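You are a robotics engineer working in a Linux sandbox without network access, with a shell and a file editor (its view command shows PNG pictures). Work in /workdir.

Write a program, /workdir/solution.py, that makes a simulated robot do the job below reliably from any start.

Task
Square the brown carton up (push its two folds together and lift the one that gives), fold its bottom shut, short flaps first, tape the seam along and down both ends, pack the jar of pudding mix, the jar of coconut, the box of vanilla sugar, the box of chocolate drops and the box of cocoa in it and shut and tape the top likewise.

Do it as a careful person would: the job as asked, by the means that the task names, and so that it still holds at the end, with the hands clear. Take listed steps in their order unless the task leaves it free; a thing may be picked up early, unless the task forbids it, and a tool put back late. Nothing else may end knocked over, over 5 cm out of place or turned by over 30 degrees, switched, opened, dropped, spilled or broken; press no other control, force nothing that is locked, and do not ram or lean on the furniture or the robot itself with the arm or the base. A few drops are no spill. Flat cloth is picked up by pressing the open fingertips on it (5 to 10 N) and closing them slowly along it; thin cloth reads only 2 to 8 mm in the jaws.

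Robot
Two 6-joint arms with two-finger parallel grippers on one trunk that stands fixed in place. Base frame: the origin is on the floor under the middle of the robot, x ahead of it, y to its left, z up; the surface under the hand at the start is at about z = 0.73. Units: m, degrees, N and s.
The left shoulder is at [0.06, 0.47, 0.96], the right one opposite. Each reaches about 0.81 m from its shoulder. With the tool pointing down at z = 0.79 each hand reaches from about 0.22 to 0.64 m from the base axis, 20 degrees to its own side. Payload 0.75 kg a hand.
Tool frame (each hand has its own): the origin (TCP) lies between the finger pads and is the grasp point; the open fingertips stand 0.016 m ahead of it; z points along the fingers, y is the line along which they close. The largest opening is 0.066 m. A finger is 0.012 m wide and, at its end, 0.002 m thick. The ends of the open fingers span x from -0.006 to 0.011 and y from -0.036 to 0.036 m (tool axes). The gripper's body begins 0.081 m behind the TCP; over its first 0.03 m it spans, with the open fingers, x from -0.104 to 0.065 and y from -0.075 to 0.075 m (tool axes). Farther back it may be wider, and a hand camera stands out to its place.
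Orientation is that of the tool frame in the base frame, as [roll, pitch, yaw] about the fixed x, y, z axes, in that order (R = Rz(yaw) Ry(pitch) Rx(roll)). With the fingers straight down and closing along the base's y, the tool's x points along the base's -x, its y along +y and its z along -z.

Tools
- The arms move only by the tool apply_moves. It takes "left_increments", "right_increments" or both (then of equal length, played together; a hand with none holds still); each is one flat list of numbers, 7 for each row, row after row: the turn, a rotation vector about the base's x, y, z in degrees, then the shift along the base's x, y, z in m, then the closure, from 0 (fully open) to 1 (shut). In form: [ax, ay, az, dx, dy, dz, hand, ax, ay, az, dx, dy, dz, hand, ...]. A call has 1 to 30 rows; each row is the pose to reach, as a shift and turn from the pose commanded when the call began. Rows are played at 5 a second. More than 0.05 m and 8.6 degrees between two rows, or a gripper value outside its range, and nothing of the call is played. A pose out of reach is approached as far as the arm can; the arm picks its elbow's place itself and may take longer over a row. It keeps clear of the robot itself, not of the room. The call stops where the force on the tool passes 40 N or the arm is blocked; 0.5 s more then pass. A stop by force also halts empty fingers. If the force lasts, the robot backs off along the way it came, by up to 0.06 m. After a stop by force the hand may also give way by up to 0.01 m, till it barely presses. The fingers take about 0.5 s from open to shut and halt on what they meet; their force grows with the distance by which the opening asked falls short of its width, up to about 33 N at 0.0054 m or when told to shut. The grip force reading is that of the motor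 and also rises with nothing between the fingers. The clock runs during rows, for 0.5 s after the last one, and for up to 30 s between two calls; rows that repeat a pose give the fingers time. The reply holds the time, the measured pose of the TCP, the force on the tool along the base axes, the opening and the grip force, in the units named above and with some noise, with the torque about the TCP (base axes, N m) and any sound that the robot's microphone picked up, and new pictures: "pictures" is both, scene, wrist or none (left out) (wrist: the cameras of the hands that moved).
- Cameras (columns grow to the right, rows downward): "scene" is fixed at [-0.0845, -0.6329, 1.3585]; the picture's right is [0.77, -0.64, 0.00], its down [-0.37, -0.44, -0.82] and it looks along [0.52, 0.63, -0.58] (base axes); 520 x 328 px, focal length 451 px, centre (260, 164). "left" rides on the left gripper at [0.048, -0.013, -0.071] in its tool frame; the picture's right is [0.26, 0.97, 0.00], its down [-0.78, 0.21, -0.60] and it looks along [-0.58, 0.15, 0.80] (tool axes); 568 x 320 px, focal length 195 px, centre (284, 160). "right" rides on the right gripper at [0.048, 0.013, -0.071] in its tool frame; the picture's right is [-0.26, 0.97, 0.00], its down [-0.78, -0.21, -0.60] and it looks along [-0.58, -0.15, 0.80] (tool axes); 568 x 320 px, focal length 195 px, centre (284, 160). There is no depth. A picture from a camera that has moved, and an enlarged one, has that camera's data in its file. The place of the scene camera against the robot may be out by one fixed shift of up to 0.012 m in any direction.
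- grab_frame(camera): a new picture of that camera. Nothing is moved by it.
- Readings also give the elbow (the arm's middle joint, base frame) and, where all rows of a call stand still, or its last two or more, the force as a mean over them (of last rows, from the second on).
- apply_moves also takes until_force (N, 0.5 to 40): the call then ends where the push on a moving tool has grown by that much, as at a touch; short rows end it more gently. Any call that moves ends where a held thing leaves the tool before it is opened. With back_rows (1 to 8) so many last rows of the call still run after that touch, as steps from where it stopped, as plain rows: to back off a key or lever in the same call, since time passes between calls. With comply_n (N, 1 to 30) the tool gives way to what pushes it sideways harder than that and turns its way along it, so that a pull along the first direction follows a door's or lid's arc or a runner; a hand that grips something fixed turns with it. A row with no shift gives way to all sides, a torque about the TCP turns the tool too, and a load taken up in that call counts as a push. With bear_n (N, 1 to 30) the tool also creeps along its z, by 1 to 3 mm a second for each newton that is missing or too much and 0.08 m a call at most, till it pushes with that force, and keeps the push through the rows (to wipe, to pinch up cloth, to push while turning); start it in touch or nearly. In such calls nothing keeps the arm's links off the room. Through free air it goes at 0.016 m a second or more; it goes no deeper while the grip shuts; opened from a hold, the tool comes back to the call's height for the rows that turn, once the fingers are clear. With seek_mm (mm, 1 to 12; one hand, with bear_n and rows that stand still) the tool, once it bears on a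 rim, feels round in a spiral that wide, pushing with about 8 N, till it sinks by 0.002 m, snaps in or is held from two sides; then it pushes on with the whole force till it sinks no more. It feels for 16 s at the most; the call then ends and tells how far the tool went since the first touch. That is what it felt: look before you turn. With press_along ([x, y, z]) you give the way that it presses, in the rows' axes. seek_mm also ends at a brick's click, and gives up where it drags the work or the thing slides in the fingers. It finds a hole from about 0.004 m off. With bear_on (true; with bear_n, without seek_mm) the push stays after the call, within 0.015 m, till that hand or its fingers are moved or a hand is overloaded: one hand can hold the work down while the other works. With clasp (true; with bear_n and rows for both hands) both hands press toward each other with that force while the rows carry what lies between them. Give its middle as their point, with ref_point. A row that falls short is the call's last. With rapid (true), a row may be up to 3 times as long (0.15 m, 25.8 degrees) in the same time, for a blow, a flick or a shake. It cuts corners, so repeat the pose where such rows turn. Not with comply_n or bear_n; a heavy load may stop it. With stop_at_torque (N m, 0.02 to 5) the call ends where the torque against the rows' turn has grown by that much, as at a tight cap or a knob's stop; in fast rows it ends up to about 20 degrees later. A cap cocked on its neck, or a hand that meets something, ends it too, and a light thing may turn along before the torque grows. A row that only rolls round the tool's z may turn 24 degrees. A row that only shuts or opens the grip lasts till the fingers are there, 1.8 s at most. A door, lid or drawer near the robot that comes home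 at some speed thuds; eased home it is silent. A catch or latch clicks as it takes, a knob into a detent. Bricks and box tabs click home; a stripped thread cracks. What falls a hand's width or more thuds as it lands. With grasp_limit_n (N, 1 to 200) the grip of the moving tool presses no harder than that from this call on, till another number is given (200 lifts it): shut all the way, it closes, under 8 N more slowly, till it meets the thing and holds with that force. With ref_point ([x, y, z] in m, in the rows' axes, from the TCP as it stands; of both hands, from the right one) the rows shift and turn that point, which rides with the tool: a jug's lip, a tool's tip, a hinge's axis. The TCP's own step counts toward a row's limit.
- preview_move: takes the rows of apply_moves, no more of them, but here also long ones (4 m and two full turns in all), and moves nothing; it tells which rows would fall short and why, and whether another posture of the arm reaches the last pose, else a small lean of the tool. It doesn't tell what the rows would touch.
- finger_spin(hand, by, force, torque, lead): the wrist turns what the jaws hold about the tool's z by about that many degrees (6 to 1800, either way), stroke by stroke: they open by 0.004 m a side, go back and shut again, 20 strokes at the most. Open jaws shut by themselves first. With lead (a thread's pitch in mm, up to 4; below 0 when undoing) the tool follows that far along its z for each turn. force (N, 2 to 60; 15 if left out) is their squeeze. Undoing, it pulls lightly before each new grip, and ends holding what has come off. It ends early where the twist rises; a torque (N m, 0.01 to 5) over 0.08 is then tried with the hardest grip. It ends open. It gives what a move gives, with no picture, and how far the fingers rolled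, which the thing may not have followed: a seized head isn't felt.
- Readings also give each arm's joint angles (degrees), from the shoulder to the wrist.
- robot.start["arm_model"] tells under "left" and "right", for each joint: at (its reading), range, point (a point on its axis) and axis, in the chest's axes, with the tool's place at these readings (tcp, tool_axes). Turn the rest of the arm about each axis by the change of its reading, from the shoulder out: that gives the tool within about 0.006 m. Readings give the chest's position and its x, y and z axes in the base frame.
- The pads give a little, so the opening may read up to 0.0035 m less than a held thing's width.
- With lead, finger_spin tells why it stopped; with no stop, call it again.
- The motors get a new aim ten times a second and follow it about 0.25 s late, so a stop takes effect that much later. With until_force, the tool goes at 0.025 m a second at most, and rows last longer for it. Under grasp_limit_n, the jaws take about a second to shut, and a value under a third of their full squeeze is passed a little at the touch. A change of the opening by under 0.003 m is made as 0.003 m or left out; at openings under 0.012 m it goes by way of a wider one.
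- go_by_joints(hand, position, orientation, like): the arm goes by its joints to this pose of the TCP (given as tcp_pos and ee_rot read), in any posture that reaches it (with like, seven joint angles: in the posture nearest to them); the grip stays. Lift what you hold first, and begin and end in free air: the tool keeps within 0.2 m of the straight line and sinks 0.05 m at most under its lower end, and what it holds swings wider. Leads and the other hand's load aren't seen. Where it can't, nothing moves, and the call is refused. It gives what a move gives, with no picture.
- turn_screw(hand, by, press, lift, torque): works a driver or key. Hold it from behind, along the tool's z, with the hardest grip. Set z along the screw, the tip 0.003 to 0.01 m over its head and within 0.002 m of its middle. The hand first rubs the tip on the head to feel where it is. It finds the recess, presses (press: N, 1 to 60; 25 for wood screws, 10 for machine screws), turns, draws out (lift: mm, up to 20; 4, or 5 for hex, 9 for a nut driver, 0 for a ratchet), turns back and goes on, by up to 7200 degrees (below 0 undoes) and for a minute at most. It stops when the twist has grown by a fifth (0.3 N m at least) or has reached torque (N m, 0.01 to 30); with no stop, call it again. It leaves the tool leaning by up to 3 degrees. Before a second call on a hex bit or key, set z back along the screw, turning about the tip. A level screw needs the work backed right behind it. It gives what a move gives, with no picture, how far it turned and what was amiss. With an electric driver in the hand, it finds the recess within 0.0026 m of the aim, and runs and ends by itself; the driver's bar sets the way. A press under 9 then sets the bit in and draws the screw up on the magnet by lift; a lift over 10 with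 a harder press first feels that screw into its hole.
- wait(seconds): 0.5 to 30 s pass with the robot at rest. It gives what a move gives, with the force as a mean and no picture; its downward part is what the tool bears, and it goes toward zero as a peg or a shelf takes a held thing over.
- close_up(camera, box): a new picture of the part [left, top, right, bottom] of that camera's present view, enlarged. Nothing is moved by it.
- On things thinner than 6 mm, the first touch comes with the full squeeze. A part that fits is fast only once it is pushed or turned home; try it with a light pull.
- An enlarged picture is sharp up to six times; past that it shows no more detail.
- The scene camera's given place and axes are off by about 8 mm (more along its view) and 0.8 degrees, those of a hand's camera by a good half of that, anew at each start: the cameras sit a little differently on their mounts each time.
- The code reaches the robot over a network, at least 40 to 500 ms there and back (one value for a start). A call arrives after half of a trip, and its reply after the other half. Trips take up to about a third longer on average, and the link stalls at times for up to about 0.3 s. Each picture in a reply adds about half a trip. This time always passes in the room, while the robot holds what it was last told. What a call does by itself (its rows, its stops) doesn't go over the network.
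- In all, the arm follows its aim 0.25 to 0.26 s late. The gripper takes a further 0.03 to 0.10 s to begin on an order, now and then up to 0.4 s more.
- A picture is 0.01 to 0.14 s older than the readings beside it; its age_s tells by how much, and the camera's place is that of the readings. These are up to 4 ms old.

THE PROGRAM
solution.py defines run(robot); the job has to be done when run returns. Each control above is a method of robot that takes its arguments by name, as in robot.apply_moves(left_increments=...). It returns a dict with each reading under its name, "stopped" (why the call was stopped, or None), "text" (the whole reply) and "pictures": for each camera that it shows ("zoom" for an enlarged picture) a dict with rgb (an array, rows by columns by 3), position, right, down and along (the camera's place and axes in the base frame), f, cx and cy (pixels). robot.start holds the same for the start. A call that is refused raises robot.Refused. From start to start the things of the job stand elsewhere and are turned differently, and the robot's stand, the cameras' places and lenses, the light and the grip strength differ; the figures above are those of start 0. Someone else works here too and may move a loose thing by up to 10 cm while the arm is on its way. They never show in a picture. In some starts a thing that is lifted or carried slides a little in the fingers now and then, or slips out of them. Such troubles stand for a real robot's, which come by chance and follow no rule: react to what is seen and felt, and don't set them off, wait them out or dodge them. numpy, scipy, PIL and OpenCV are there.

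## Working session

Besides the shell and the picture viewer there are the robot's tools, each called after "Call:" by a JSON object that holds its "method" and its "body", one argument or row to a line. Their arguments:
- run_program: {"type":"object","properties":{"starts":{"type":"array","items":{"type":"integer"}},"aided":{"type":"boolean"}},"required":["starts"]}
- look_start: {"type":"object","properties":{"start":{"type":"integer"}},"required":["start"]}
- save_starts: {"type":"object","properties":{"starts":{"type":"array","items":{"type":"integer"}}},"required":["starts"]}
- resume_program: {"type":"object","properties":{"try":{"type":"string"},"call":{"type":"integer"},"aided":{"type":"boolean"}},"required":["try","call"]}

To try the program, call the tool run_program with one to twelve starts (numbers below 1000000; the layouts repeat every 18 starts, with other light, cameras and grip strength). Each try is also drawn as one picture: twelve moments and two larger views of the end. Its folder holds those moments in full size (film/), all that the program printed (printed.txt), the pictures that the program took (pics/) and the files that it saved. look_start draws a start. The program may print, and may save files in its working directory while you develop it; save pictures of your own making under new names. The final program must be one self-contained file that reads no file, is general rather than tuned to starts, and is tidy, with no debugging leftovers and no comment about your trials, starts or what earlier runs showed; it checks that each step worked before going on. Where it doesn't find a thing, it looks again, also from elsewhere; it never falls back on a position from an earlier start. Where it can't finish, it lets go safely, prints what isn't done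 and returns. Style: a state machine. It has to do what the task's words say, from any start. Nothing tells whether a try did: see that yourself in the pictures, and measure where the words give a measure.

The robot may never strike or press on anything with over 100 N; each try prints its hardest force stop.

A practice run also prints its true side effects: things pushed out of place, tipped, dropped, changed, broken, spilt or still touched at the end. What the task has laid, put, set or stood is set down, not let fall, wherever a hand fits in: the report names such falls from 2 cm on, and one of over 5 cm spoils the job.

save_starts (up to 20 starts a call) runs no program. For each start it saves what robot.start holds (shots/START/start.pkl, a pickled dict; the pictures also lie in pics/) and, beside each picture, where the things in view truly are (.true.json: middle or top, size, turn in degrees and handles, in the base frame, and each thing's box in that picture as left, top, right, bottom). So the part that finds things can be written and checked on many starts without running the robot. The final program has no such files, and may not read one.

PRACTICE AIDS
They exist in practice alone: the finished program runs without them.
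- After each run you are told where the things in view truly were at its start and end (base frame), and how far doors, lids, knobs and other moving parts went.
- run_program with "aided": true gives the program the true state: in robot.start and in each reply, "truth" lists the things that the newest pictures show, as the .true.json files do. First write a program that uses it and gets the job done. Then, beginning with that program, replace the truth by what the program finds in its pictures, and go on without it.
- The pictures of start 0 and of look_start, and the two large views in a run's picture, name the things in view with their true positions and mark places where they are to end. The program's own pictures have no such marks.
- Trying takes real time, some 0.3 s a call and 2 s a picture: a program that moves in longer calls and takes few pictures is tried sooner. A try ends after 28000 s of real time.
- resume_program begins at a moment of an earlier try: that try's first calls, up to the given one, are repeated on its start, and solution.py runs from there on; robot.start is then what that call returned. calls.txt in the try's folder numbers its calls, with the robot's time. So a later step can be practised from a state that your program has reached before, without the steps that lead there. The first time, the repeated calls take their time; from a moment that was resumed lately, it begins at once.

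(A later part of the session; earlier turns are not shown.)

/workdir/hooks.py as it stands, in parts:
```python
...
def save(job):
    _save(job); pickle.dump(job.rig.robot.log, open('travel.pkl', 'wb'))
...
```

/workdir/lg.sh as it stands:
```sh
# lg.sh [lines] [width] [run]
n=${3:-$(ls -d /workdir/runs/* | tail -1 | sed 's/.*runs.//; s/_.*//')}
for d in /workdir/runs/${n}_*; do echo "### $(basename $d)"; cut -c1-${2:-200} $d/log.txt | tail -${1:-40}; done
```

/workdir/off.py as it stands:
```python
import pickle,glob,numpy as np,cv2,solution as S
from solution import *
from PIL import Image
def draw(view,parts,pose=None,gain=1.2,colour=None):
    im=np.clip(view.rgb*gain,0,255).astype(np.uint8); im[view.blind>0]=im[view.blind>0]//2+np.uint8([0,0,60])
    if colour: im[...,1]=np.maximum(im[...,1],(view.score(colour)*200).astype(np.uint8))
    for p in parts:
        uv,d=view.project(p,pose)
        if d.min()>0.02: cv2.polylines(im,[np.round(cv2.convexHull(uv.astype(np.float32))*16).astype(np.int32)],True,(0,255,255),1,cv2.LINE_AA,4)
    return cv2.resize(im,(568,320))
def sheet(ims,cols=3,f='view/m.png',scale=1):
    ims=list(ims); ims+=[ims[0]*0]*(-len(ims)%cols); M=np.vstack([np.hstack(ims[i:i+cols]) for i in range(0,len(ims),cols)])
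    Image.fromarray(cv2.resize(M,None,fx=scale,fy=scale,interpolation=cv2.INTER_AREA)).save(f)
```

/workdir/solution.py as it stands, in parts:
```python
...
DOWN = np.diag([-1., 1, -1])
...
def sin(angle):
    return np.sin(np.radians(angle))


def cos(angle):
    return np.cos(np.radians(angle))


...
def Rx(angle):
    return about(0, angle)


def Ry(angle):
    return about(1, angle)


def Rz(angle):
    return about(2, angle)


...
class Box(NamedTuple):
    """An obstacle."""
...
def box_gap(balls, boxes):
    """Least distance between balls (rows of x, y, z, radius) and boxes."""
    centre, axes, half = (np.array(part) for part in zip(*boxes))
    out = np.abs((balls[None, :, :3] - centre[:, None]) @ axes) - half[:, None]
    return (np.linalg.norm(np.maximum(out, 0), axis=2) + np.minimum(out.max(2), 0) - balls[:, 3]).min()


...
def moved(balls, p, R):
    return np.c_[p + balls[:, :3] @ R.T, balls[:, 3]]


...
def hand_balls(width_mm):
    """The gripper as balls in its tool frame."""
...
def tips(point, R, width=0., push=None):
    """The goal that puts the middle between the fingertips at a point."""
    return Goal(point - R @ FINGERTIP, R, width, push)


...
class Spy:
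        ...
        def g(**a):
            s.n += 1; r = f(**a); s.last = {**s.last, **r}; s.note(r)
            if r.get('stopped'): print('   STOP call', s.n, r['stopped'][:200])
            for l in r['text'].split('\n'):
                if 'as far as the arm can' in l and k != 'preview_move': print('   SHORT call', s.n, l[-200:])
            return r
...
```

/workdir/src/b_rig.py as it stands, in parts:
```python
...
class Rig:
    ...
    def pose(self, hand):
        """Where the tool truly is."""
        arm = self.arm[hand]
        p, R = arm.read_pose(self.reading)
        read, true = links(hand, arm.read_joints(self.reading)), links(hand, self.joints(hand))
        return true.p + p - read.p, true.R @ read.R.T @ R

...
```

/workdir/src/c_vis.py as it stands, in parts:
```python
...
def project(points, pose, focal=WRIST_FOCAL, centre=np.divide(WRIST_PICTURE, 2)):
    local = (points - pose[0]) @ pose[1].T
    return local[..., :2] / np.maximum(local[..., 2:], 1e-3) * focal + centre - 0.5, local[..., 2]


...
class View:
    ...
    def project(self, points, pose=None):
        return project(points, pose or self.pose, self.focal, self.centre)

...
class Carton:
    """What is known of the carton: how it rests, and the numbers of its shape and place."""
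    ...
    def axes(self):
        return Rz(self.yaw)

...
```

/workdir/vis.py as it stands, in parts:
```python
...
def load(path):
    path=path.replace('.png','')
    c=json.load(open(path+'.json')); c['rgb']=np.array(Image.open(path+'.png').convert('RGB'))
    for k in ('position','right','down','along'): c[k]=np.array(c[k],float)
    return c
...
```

```bash
cd /workdir; sh lg.sh 100 200 | grep -v merits
```

```text
### 075_start3
checkpoint distance [ 0.044 77.904] clock 447.1
== fold_longs call 217 t 448 real 3 cpu 1
   measured #221 True q 0.72/1 [ 0.405 -0.154] [150.3   0.2  78.   77.9  -1.    0.2] doubt [0.7 0.7] err [-3.1 -9.8 -0.8] bB=0.6 fT=0.4 lB=80.0 lT=-0.5 rB=79.8 rT=0.7 w=88.2
   down #229 57.2 | bB=0.6 fB=-0.4 fT=0.4 lB=97.1 lT=-0.5 rB=97.6 rT=0.7 w=87.7 at [  0.408  -0.146 150.612   0.431] | lag [-3. -1. -5.] [-1. -2. -3.] F 3 6
   far #231 56.6 | bB=90.5 fT=1.0 lB=97.9 lT=-0.5 rB=97.8 w=87.7 at [  0.408  -0.148 150.709   0.044] | lag [-2. -2.  9.] [-1. -4. -6.] F 25 5
   flat #231 6.2 |  | lag [-2. -2.  9.] [-1. -4. -6.] F 25 5
   near #235 | bB=90.3 bT=3.6 fB=90.3 fT=-2.3 lB=90.0 rB=90.0 w=87.4 at [  0.411  -0.144 150.86    0.027] | lag [ 2. -1.  9.] [ 1. -1.  9.] F 18 22
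   flat #235 4.9 |  | lag [ 2. -1.  9.] [ 1. -1.  9.] F 18 22
== fetch_gun call 239 t 510 real 129 cpu 1
   measured #243 True q 0.81/1 [ 0.406 -0.157] [150.6   1.3  88.   88.   55.9  55. ] doubt [0.8 0.6] err [ -3.6 -10.5  -0.1] bB=53.1 fB=53.0 fT=-0.5 lB=88.8 lT=-0.5 rB=88.8 w=87.5
   sees #246 tape gun True q 0.75/6 moved [-3.  1.  0.] err [-12.  -7.] -0.8 tilt 0
   grip #250 21.7 | bB=53.1 bT=1.7 fB=53.0 lB=88.8 lT=-0.5 rB=88.8 w=87.5 at [  0.409  -0.146 150.626   0.069] | lag [-2.  1. 11.] [ 1. -0. -0.] F 5 11
   gun off (gun axes) [8.5 8.8 1.7] -7.0 7 model -8 7 fresh 0
== hold_shut call 253 t 532 real 165 cpu 2
   held #259 | bB=90.3 fB=90.3 lB=90.0 lT=-0.5 rB=90.0 w=87.4 at [  0.409  -0.148 151.053   0.017] | lag [2. 1. 6.] [  0.   0. -12.] F 25 6
   flat #259 8.1 |  | lag [2. 1. 6.] [  0.   0. -12.] F 25 6
   gun off (gun axes) [ -2.9  -3.6 -12.6] -31.0 89 model -34 89 fresh 0
== tape call 261 t 552 real 206 cpu 2
     #262 [-146  30] 70 [-143  4  20] [-2 -2 6] [0 0] 21.7 
     #263 [-141 -55] 70 [-139  2 -57] [-3 -3 7] [0 0] 21.7 
     #264 [-134 -55] 70 [-134  0 -58] [-3 -4 9] [0 0] 21.7 
     #265 [-126 -55] 70 [-129  2 -56] [-3 -5 9] [3 0] 21.8 
     #266 [-129 -55] 70 [-129  1 -55] [-3 -5 10] [3 0] 21.7 
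     #268 [-126 -55] 70 [-122  1 -58] [-3 -6 11] [6.5 0 ] 22.2 
     #269 [-126 -45] 70 [-116  -1 -49] [-3 -5 14] [6.5 0 ] 22.2 
     #270 [-126 -35] 70 [-114  -2 -36] [-3 -4 14] [6.5 0 ] 22.2 
     #271 [-126 -25] 70 [-114  -1 -25] [-3 -3 14] [6.5 0 ] 22.2 
     #272 [-126 -15] 70 [-115  -0 -14] [-3 -3 14] [6.5 0 ] 22.2 
     #273 [-126  -5] 70 [-115  -1  -5] [-3 -3 13] [6.5 0 ] 22.2 
     #275 [-132  0] 70 [-133  0  6] [-3 -3 10] [0 0] 21.8 
     #276 [-129  26] 70 [-128  -0  25] [-3 -3 10] [0 0] 21.7 
     #277 [-105  22] 70 [-106  0  23] [-3 -3 10] [0 0] 21.7 
     #278 [-105  12] 70 [-104  1  13] [-3 -3 10] [ 0 -3] 21.7 heard: rip
     #279 [-105  10] 70 [-104  1  13] [-3 -4 10] [ 0 -8] 21.7 
     #280 [-93 10] 70 [-95  1 13] [-2 -4 10] [ 0 -8] 21.7 
     #281 [-81 10] 70 [-82  2 13] [-1 -5 10] [ 0 -8] 21.7 heard: rip
     #282 [-69 10] 70 [-70  1 13] [-1 -6 10] [ 0 -8] 21.7 heard: rip
     #283 [-57 10] 70 [-58 -0 13] [ 0 -6 10] [ 0 -8] 21.7 
     #284 [-45 10] 70 [-44 -1 13] [-0 -5 10] [ 0 -8] 21.7 heard: rip
     #285 [-33 10] 70 [-33 -0 13] [-1 -5 10] [ 0 -8] 21.7 heard: rip
     #286 [-21 10] 70 [-21  1 13] [-0 -5 10] [ 0 -8] 21.7 
   begun #287 | bB=90.3 bT=1.2 fB=90.3 lB=90.0 lT=-0.4 rB=90.0 w=87.4 at [  0.408  -0.147 150.924   0.027] | lag [2. 1. 6.] [-0. -3. -7.] F 21 15
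     #289 [-12 13] 65 [-8 -2 14] [-3 -4 10] [ 0 -3] 21.7 heard: rip
     #290 [-12 11] 65 [-9 -0 13] [-5 -4 10] [ 0 -8] 21.7 
     #291 [ 0 11] 65 [-4 4 14] [-2 -6 10] [ 0 -8] 21.7 
     #292 [12 11] 65 [12 0 13] [-2 -6 10] [ 0 -8] 21.7 heard: rip
     #293 [24 11] 65 [24 -1 14] [-2 -6 10] [ 0 -8] 21.7 heard: rip
     #294 [36 11] 65 [34 -1 14] [-1 -5 10] [ 0 -8] 21.7 
     #295 [48 11] 65 [48 1 14] [-1 -6 10] [ 0 -8] 21.7 heard: rip
     #296 [60 11] 65 [59 -0 13] [-0 -6 10] [ 0 -8] 21.7 heard: rip
     #297 [72 11] 65 [71 -2 14] [ 0 -5 10] [ 0 -8] 21.7 
     #298 [84 11] 65 [83 -2 14] [ 1 -4 10] [ 0 -8] 21.7 heard: rip
     #299 [96 11] 65 [97 2 14] [ 0 -5 10] [ 0 -8] 21.7 heard: rip
     #300 [108 11] 65 [108 -0 14] [ 0 -5 10] [ 0 -8] 21.7 
   aside #303 | bB=90.3 bT=0.5 fB=90.3 lB=90.0 lT=-0.4 rB=90.0 w=87.4 at [  0.408  -0.148 151.06    0.056] | lag [1. 1. 6.] [-0. -1. -7.] F 22 7
     #304 [112 24] 60 [117 -2 27] [-2 -4 8] [0 0] 21.7 
     #305 [136 20] 30 [135 -1 21] [-2 -3 8] [0 0] 21.7 
     #306 [134 -6] 30 [135 -1 -5] [-3 -2 7] [0 0] 21.7 
     #307 [126 -6] 30 [124  1 -6] [-3 -3 7] [-3 0] 21.8 
     #308 [124 -6] 30 [122  1 -6] [-3 -3 7] [-3 0] 21.8 
     #309 [122 -6] 30 [122  0 -6] [-3 -3 7] [-3 0] 21.8 
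     #310 [119 -6] 30 [114  1 -5] [-3 -4 6] [-7 0] 22.7 heard: rip
     #311 [119 -16] 30 [114  0 -14] [-3 -4 5] [-7 0] 22.9 
     #312 [119 -26] 30 [114  1 -24] [-3 -5 4] [-7 0] 22.9 heard: rip
     #313 [119 -36] 30 [114  1 -35] [-3 -5 3] [-7 0] 22.9 
     #314 [119 -46] 30 [114 -0 -46] [-3 -5 3] [-7 0] 22.9 
     #315 [119 -56] 30 [114 -1 -56] [-3 -5 3] [-7 0] 22.9 
   down #316 | bB=90.3 bT=0.5 fB=90.2 lB=90.0 rB=90.0 w=87.4 at [  0.408  -0.148 151.039   0.05 ] | lag [2. 1. 6.] [-0. -3. -5.] F 21 9
     #317 [114 -58] 38 [111  1 -62] [-3 -5 5] [-4 0] 22.9 
     #318 [111 -58] 46 [113 -1 -56] [-3 -5 4] [-4 0] 22.9 
     #319 [113 -58] 54 [120 -4 -54] [-3 -2 2] [-4 0] 22.9 
     #320 [151 -50] 45 [150  2 -55] [-2 -3 5] [0 0] 22.5 
     #321 [156 80] 45 [158  1 77] [-3 -4 6] [0 0] 22.5 heard: snap
   taped #323 | bB=90.3 bT=1.1 fB=90.2 lB=90.0 rB=90.0 w=87.5 at [  0.409  -0.148 151.186   0.028] | lag [2. 1. 2.] [-3. -0. -6.] F 7 13
   gun off (gun axes) [ 0.5 -6.6 -8.4] -29.0 89 model -31 89 fresh 0
== stow_gun call 325 t 643 real 520 cpu 2
   measured #338 True q 0.71/1 [ 0.404 -0.158] [150.5   0.7  88.   88.   58.4  56.3] doubt [0.9 0.7] err [-4.5 -9.7 -0.6] bB=90.3 bT=1.1 fB=90.2 lB=90.0 lT=-0.4 rB=90.0 w=87.5
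== END None call 339 t 679 real 593 cpu 3
```

```bash
cd /workdir; ls runs/075_start3/pics | tail -8; ls runs/075_start3/film; cat mont.py
```

```text
367_right.json
367_right.png
380_scene.json
380_scene.png
381_left.json
381_left.png
382_right.json
382_right.png
00_357s.png
01_404s.png
02_426s.png
03_453s.png
04_480s.png
05_512s.png
06_528s.png
07_580s.png
08_611s.png
09_641s.png
10_676s.png
11_679s.png
import sys
from PIL import Image, ImageDraw
def mont(paths,out,cols=2,scale=1.0,labels=None):
    ims=[Image.open(p).convert('RGB') for p in paths]
    ims=[i.resize((int(i.width*scale),int(i.height*scale)),Image.LANCZOS) for i in ims]
    w=max(i.width for i in ims);h=max(i.height for i in ims)
    rows=(len(ims)+cols-1)//cols
    M=Image.new('RGB',(w*cols,h*rows))
    d=ImageDraw.Draw(M)
    for k,i in enumerate(ims):
        M.paste(i,((k%cols)*w,(k//cols)*h))
        d.text(((k%cols)*w+3,(k//cols)*h+3),labels[k] if labels else '/'.join(paths[k].split('/')[-3:]),fill=(255,255,0))
    M.save(out)
if __name__=='__main__':
    mont(sys.argv[4:],sys.argv[1],int(sys.argv[2]),float(sys.argv[3]))
```

View /workdir/runs/075_start3/film.png

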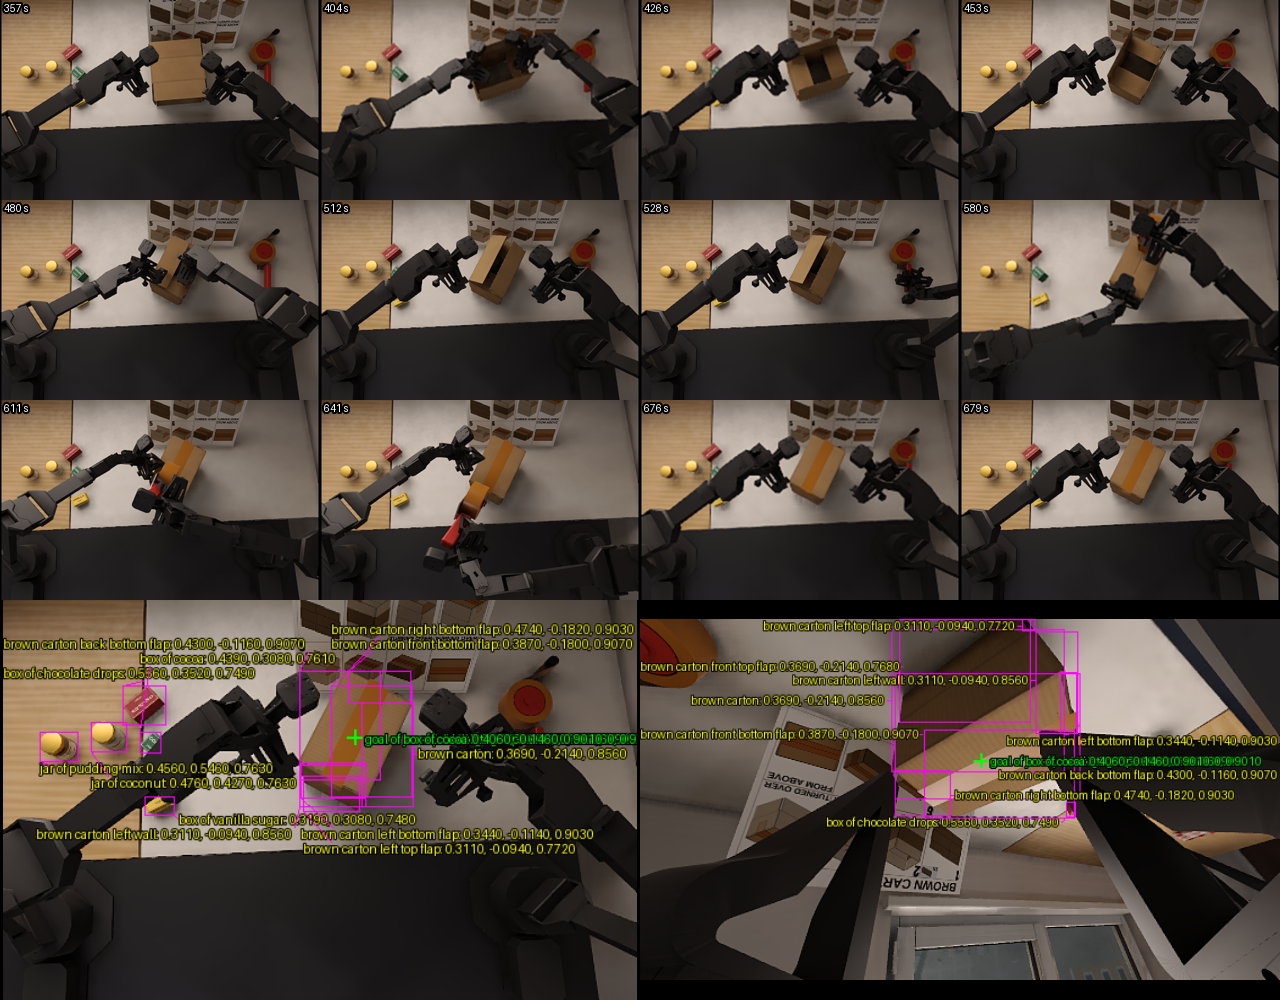

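```bash
cd /workdir; python - <<'E'
from PIL import Image
import numpy as np
ims=[]
for f,b in (('film/09_641s.png',None),('film/11_679s.png',None)):
    i=Image.open('runs/075_start3/'+f).convert('RGB'); print(i.size); w,h=i.size
    ims.append(i.crop((int(w*.42),int(h*.15),int(w*.68),int(h*.62))).resize((520,590),Image.LANCZOS))
M=Image.new('RGB',(1040+568,640))
for k,i in enumerate(ims): M.paste(Image.fromarray(np.clip(np.array(i)*1.4,0,255).astype(np.uint8)),(520*k,0))
M.paste(Image.open('runs/075_start3/pics/381_left.png').convert('RGB'),(1040,0)); M.paste(Image.open('runs/075_start3/pics/367_right.png').convert('RGB'),(1040,320))
M.save('view/m.png')
E
```

```text
(640, 400)
(640, 400)
```

View /workdir/view/m.png

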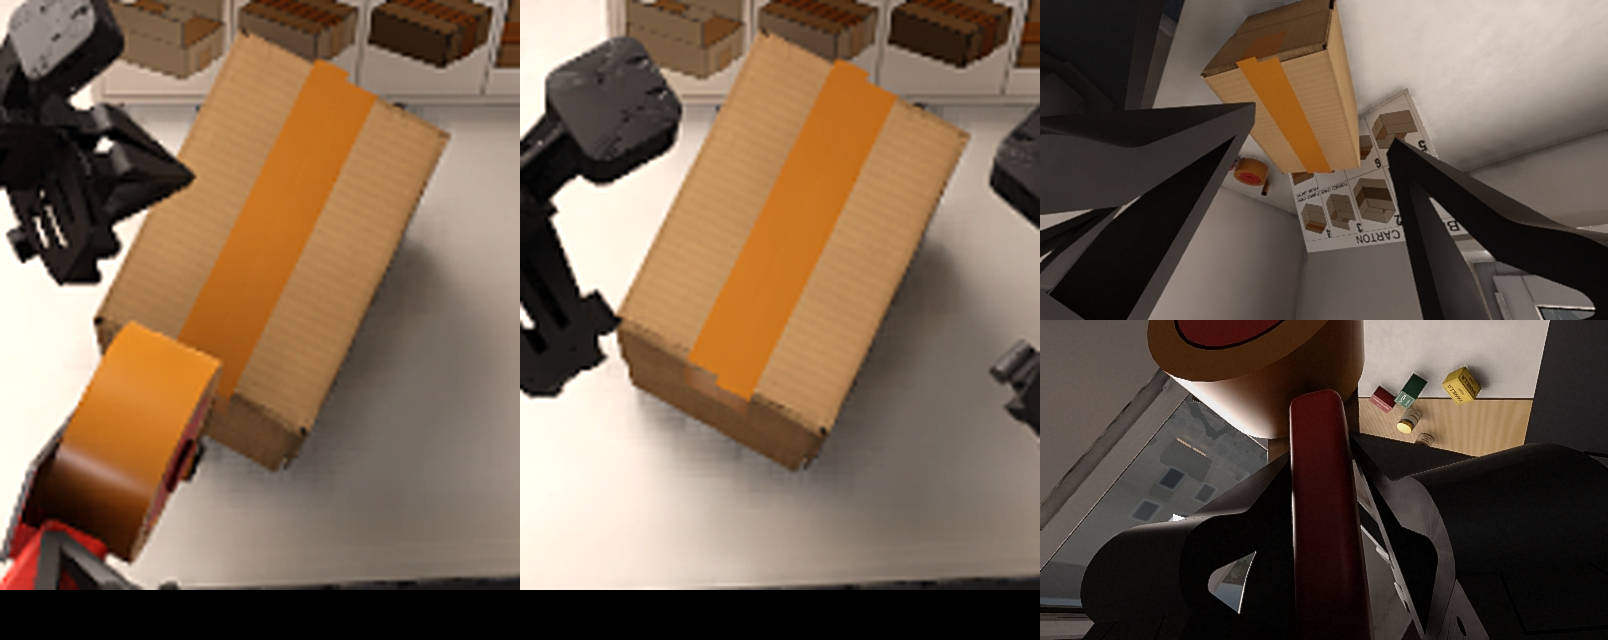

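```bash
cd /workdir; cat > t35.py <<'E'
from off import *
import sys,types
m=types.ModuleType('solmod')
views,rest,was,spread,f=pickle.load(open(sys.argv[1],'rb')); c=Carton(rest,f.x); ims=[]
for v in views:
  for face in (1,-1,0):
    y,z=np.meshgrid(np.arange(-0.09,0.09,0.0005),np.arange(0.02,-0.12,-0.0005))
    P=np.dstack([np.full_like(y,face*0.1135),y,z+c.hinge+0.002]) if face else np.dstack([z*2+0.1,y,np.full_like(y,c.hinge+0.002)])
    P=c.origin+P@c.axes.T
    if face and (v.pose[0]-c.origin)@c.axes[:,0]*face<0.12: continue
    uv,d=v.project(P); im=cv2.remap(v.rgb,uv.astype(np.float32),None,cv2.INTER_CUBIC); im=np.clip(im*(200/np.percentile(im[100:200,100:260],95)),0,255).astype(np.uint8)
    if face:
        for k in range(0,101,10): im[40+2*k,:(30 if k%50==0 else 12)]=(0,255,255)
    ims.append(im)
Image.fromarray(np.hstack(ims)).save('view/m.png')
E
python t35.py runs/075_start3/m338.pkl
```

```text
(no output)
```

View /workdir/view/m.png

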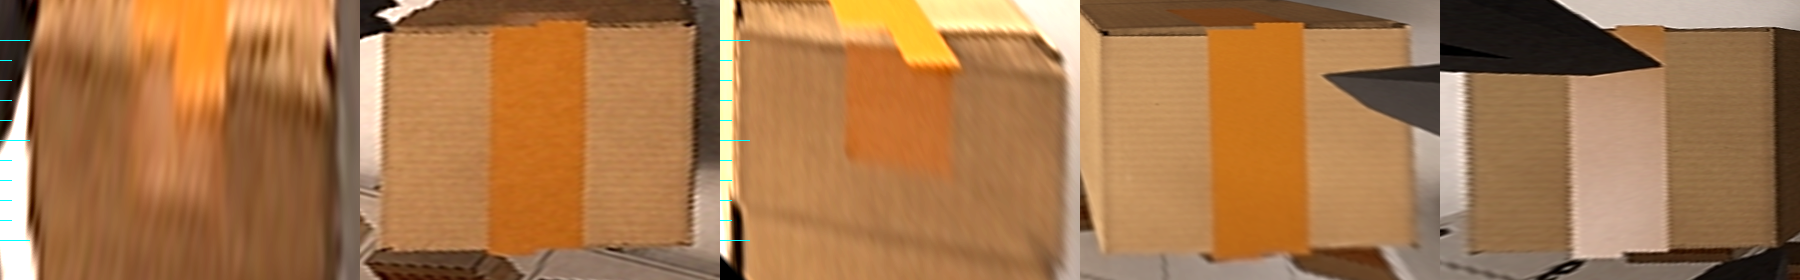

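```bash
cd /workdir
cat > t36.py <<'E'
# packing layout search
from solution import *
import sys,time
SPLAY=float(sys.argv[1]); dice=np.random.default_rng(int(sys.argv[2]))
H=0.103; FL=0.007
def boxes(sp):
    out=[]
    for s in (1,-1):
        out+=[Box(np.array([0,s*0.0768,H/2]),np.eye(3),np.array([0.113,0.0018,H/2])),Box(np.array([s*0.1118,0,0.0873]),np.eye(3),np.array([0.0018,0.075,0.0873]))]
        d=Z*cos(sp)+s*Y*sin(sp); out.append(Box(np.array([0,s*0.0768,H])+d*0.0375,np.column_stack([X,np.cross(d,X),d]),np.array([0.111,0.0018,0.0375])))
    return out
C=boxes(SPLAY)
SZ=[(0.08,0.045,0.038),(0.07,0.04,0.036),(0.052,0.045,0.062),(0.054,0.054,0.066),(0.054,0.054,0.066)]
def rim(i,a,n,yaw):
    l,w,h=SZ[i]
    if i>2: return np.array([[a+0.027*cos(k),n+0.027*sin(k)] for k in range(0,360,20)])
    e=np.linspace(-1,1,7); P=np.array([[x*l/2,y*w/2] for x in e for y in e if max(abs(x),abs(y))==1]); return P@Rz(yaw)[:2,:2].T+[a,n]
def ibox(i,a,n,yaw):
    l,w,h=SZ[i]
    if i>2: return [Box(np.array([a,n,FL+h/2]),Rz(k),np.array([0.0265,0.008,h/2])) for k in range(0,180,30)]
    return [Box(np.array([a,n,FL+h/2]),Rz(yaw),np.array([l,w,h])/2)]
def score(x,show=False):
    placed_=[]; tot=[]
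    for i in range(5):
        a,n,yaw,lean,tilt=x[i]; l,w,h=SZ[i]; G=Rz(yaw)@Rx(tilt); R=G@Ry(lean)@DOWN
        tip=np.array([a,n,FL+0.003+abs(sin(tilt))*w/2])+G@(Z*(h-0.018)); g=tips(tip,R)
        hb=hand_balls(min(66,round(w*1000+12))); P=rim(i,a,n,yaw)
        gap=min(0.11-np.abs(P[:,0]).max(),0.075-np.abs(P[:,1]).max())
        if placed_: gap=min(gap,box_gap(np.c_[P,np.full(len(P),0.02),np.zeros(len(P))],placed_))
        if h>0.05: gap=min(gap,0.006+box_gap(np.c_[P,np.full(len(P),0.02),np.zeros(len(P))],[Box(np.array([0,0.055,0.02]),np.eye(3),np.array([0.04,0.012,0.1]))]))
        room=min(box_gap(np.vstack([moved(hb,g.p+Z*up-R[:,2]*0,R) for up in (0,0.02,0.045,0.07)]),C),box_gap(moved(hb,g.p,R),placed_)+0.002 if placed_ else 1)
        tot+=[gap,room]; placed_+=ibox(i,a,n,yaw)
        if show: print(i,np.round(x[i],3),'gap',round(gap,4),'room',round(room,4))
    tot=np.array(tot); return -np.log(np.exp(-tot*600).sum())/600
best=None; t0=time.time(); lo=np.array([-0.09,-0.06,-400,-28,-8]); hi=np.array([0.09,0.06,400,28,8]); out=[]
while time.time()-t0<float(sys.argv[3]):
    x=np.array([[dice.uniform(-0.07,0.07),dice.uniform(-0.04,0.04),dice.choice([0,90,180,270]),dice.uniform(-20,20),0] for i in range(5)])
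    if dice.random()<0.6: x[:,:2]=np.array([[0.03,0.03],[-0.03,0.03],[0,-0.04],[0.075,-0.02],[-0.075,-0.02]])+dice.normal(size=(5,2))*0.005; x[:,2]=[90,90,270,0,180]+180*dice.integers(0,2,5)*(dice.random()<0.5)
    s=score(x)
    for it in range(3500):
        y=x.copy(); i=dice.integers(5); sc=10**dice.uniform(-1.2,0); y[i]+=dice.normal(size=5)*[0.015,0.015,25,12,6]*sc*(dice.random(5)<0.6)
        if dice.random()<0.08: y[i,2]+=180; y[i,3:]*=-1
        y=np.clip(y,lo,hi); t=score(y)
        if t>s-0.0002*(1-it/3500)*dice.exponential(): x,s=y,t
    out.append((s,x))
for s,x in sorted(out,key=lambda e:-e[0])[:3]: print('score',round(s,4),len(out)); score(x,True)
E
cp solution.py /tmp/solution.py; cp t36.py /tmp/; cd /tmp; (OMP_NUM_THREADS=1 python t36.py 35 0 420 > /tmp/lay35.txt 2>&1; OMP_NUM_THREADS=1 python t36.py 0 1 300 > /tmp/lay0.txt 2>&1) > /dev/null 2>&1 &
sleep 1; echo started
```

```text
started
```

```bash
cd /workdir && ls && wc -l src/*.py && cat /tmp/lay35.txt /tmp/lay0.txt
```

```text
__pycache__
base.py
build.py
calx.pkl
ck
col.py
d19.pkl
dev.py
exp.py
fake.py
fit.py
hooks.py
kin.py
last.sh
lay.py
lg.sh
log1.pkl
mont.py
nav.py
off.py
old064.py
old065.py
out.sh
pics
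pnp.pkl
rig.py
runs
shots
solution.py
src
st.py
start0
t1.py
t10.py
t11.py
t12.py
t13.py
t14.py
t15.py
t16.py
t17.py
t18.py
t19.py
t2.py
t20.py
t21.py
t22.py
t23.py
t24.py
t25.py
t26.py
t27.py
t28.py
t29.py
t3.py
t30.py
t31.py
t32.py
t33.py
t34.py
t35.py
t36.py
t4.py
t5.py
t6.py
t7.py
t8.py
t9.py
view
vis.py
zm.py
  262 src/a_geom.py
  259 src/b_rig.py
  519 src/c_vis.py
  688 src/d_job.py
    2 src/z_run.py
 1730 totalcat: /tmp/lay0.txt: No such file or directory
```

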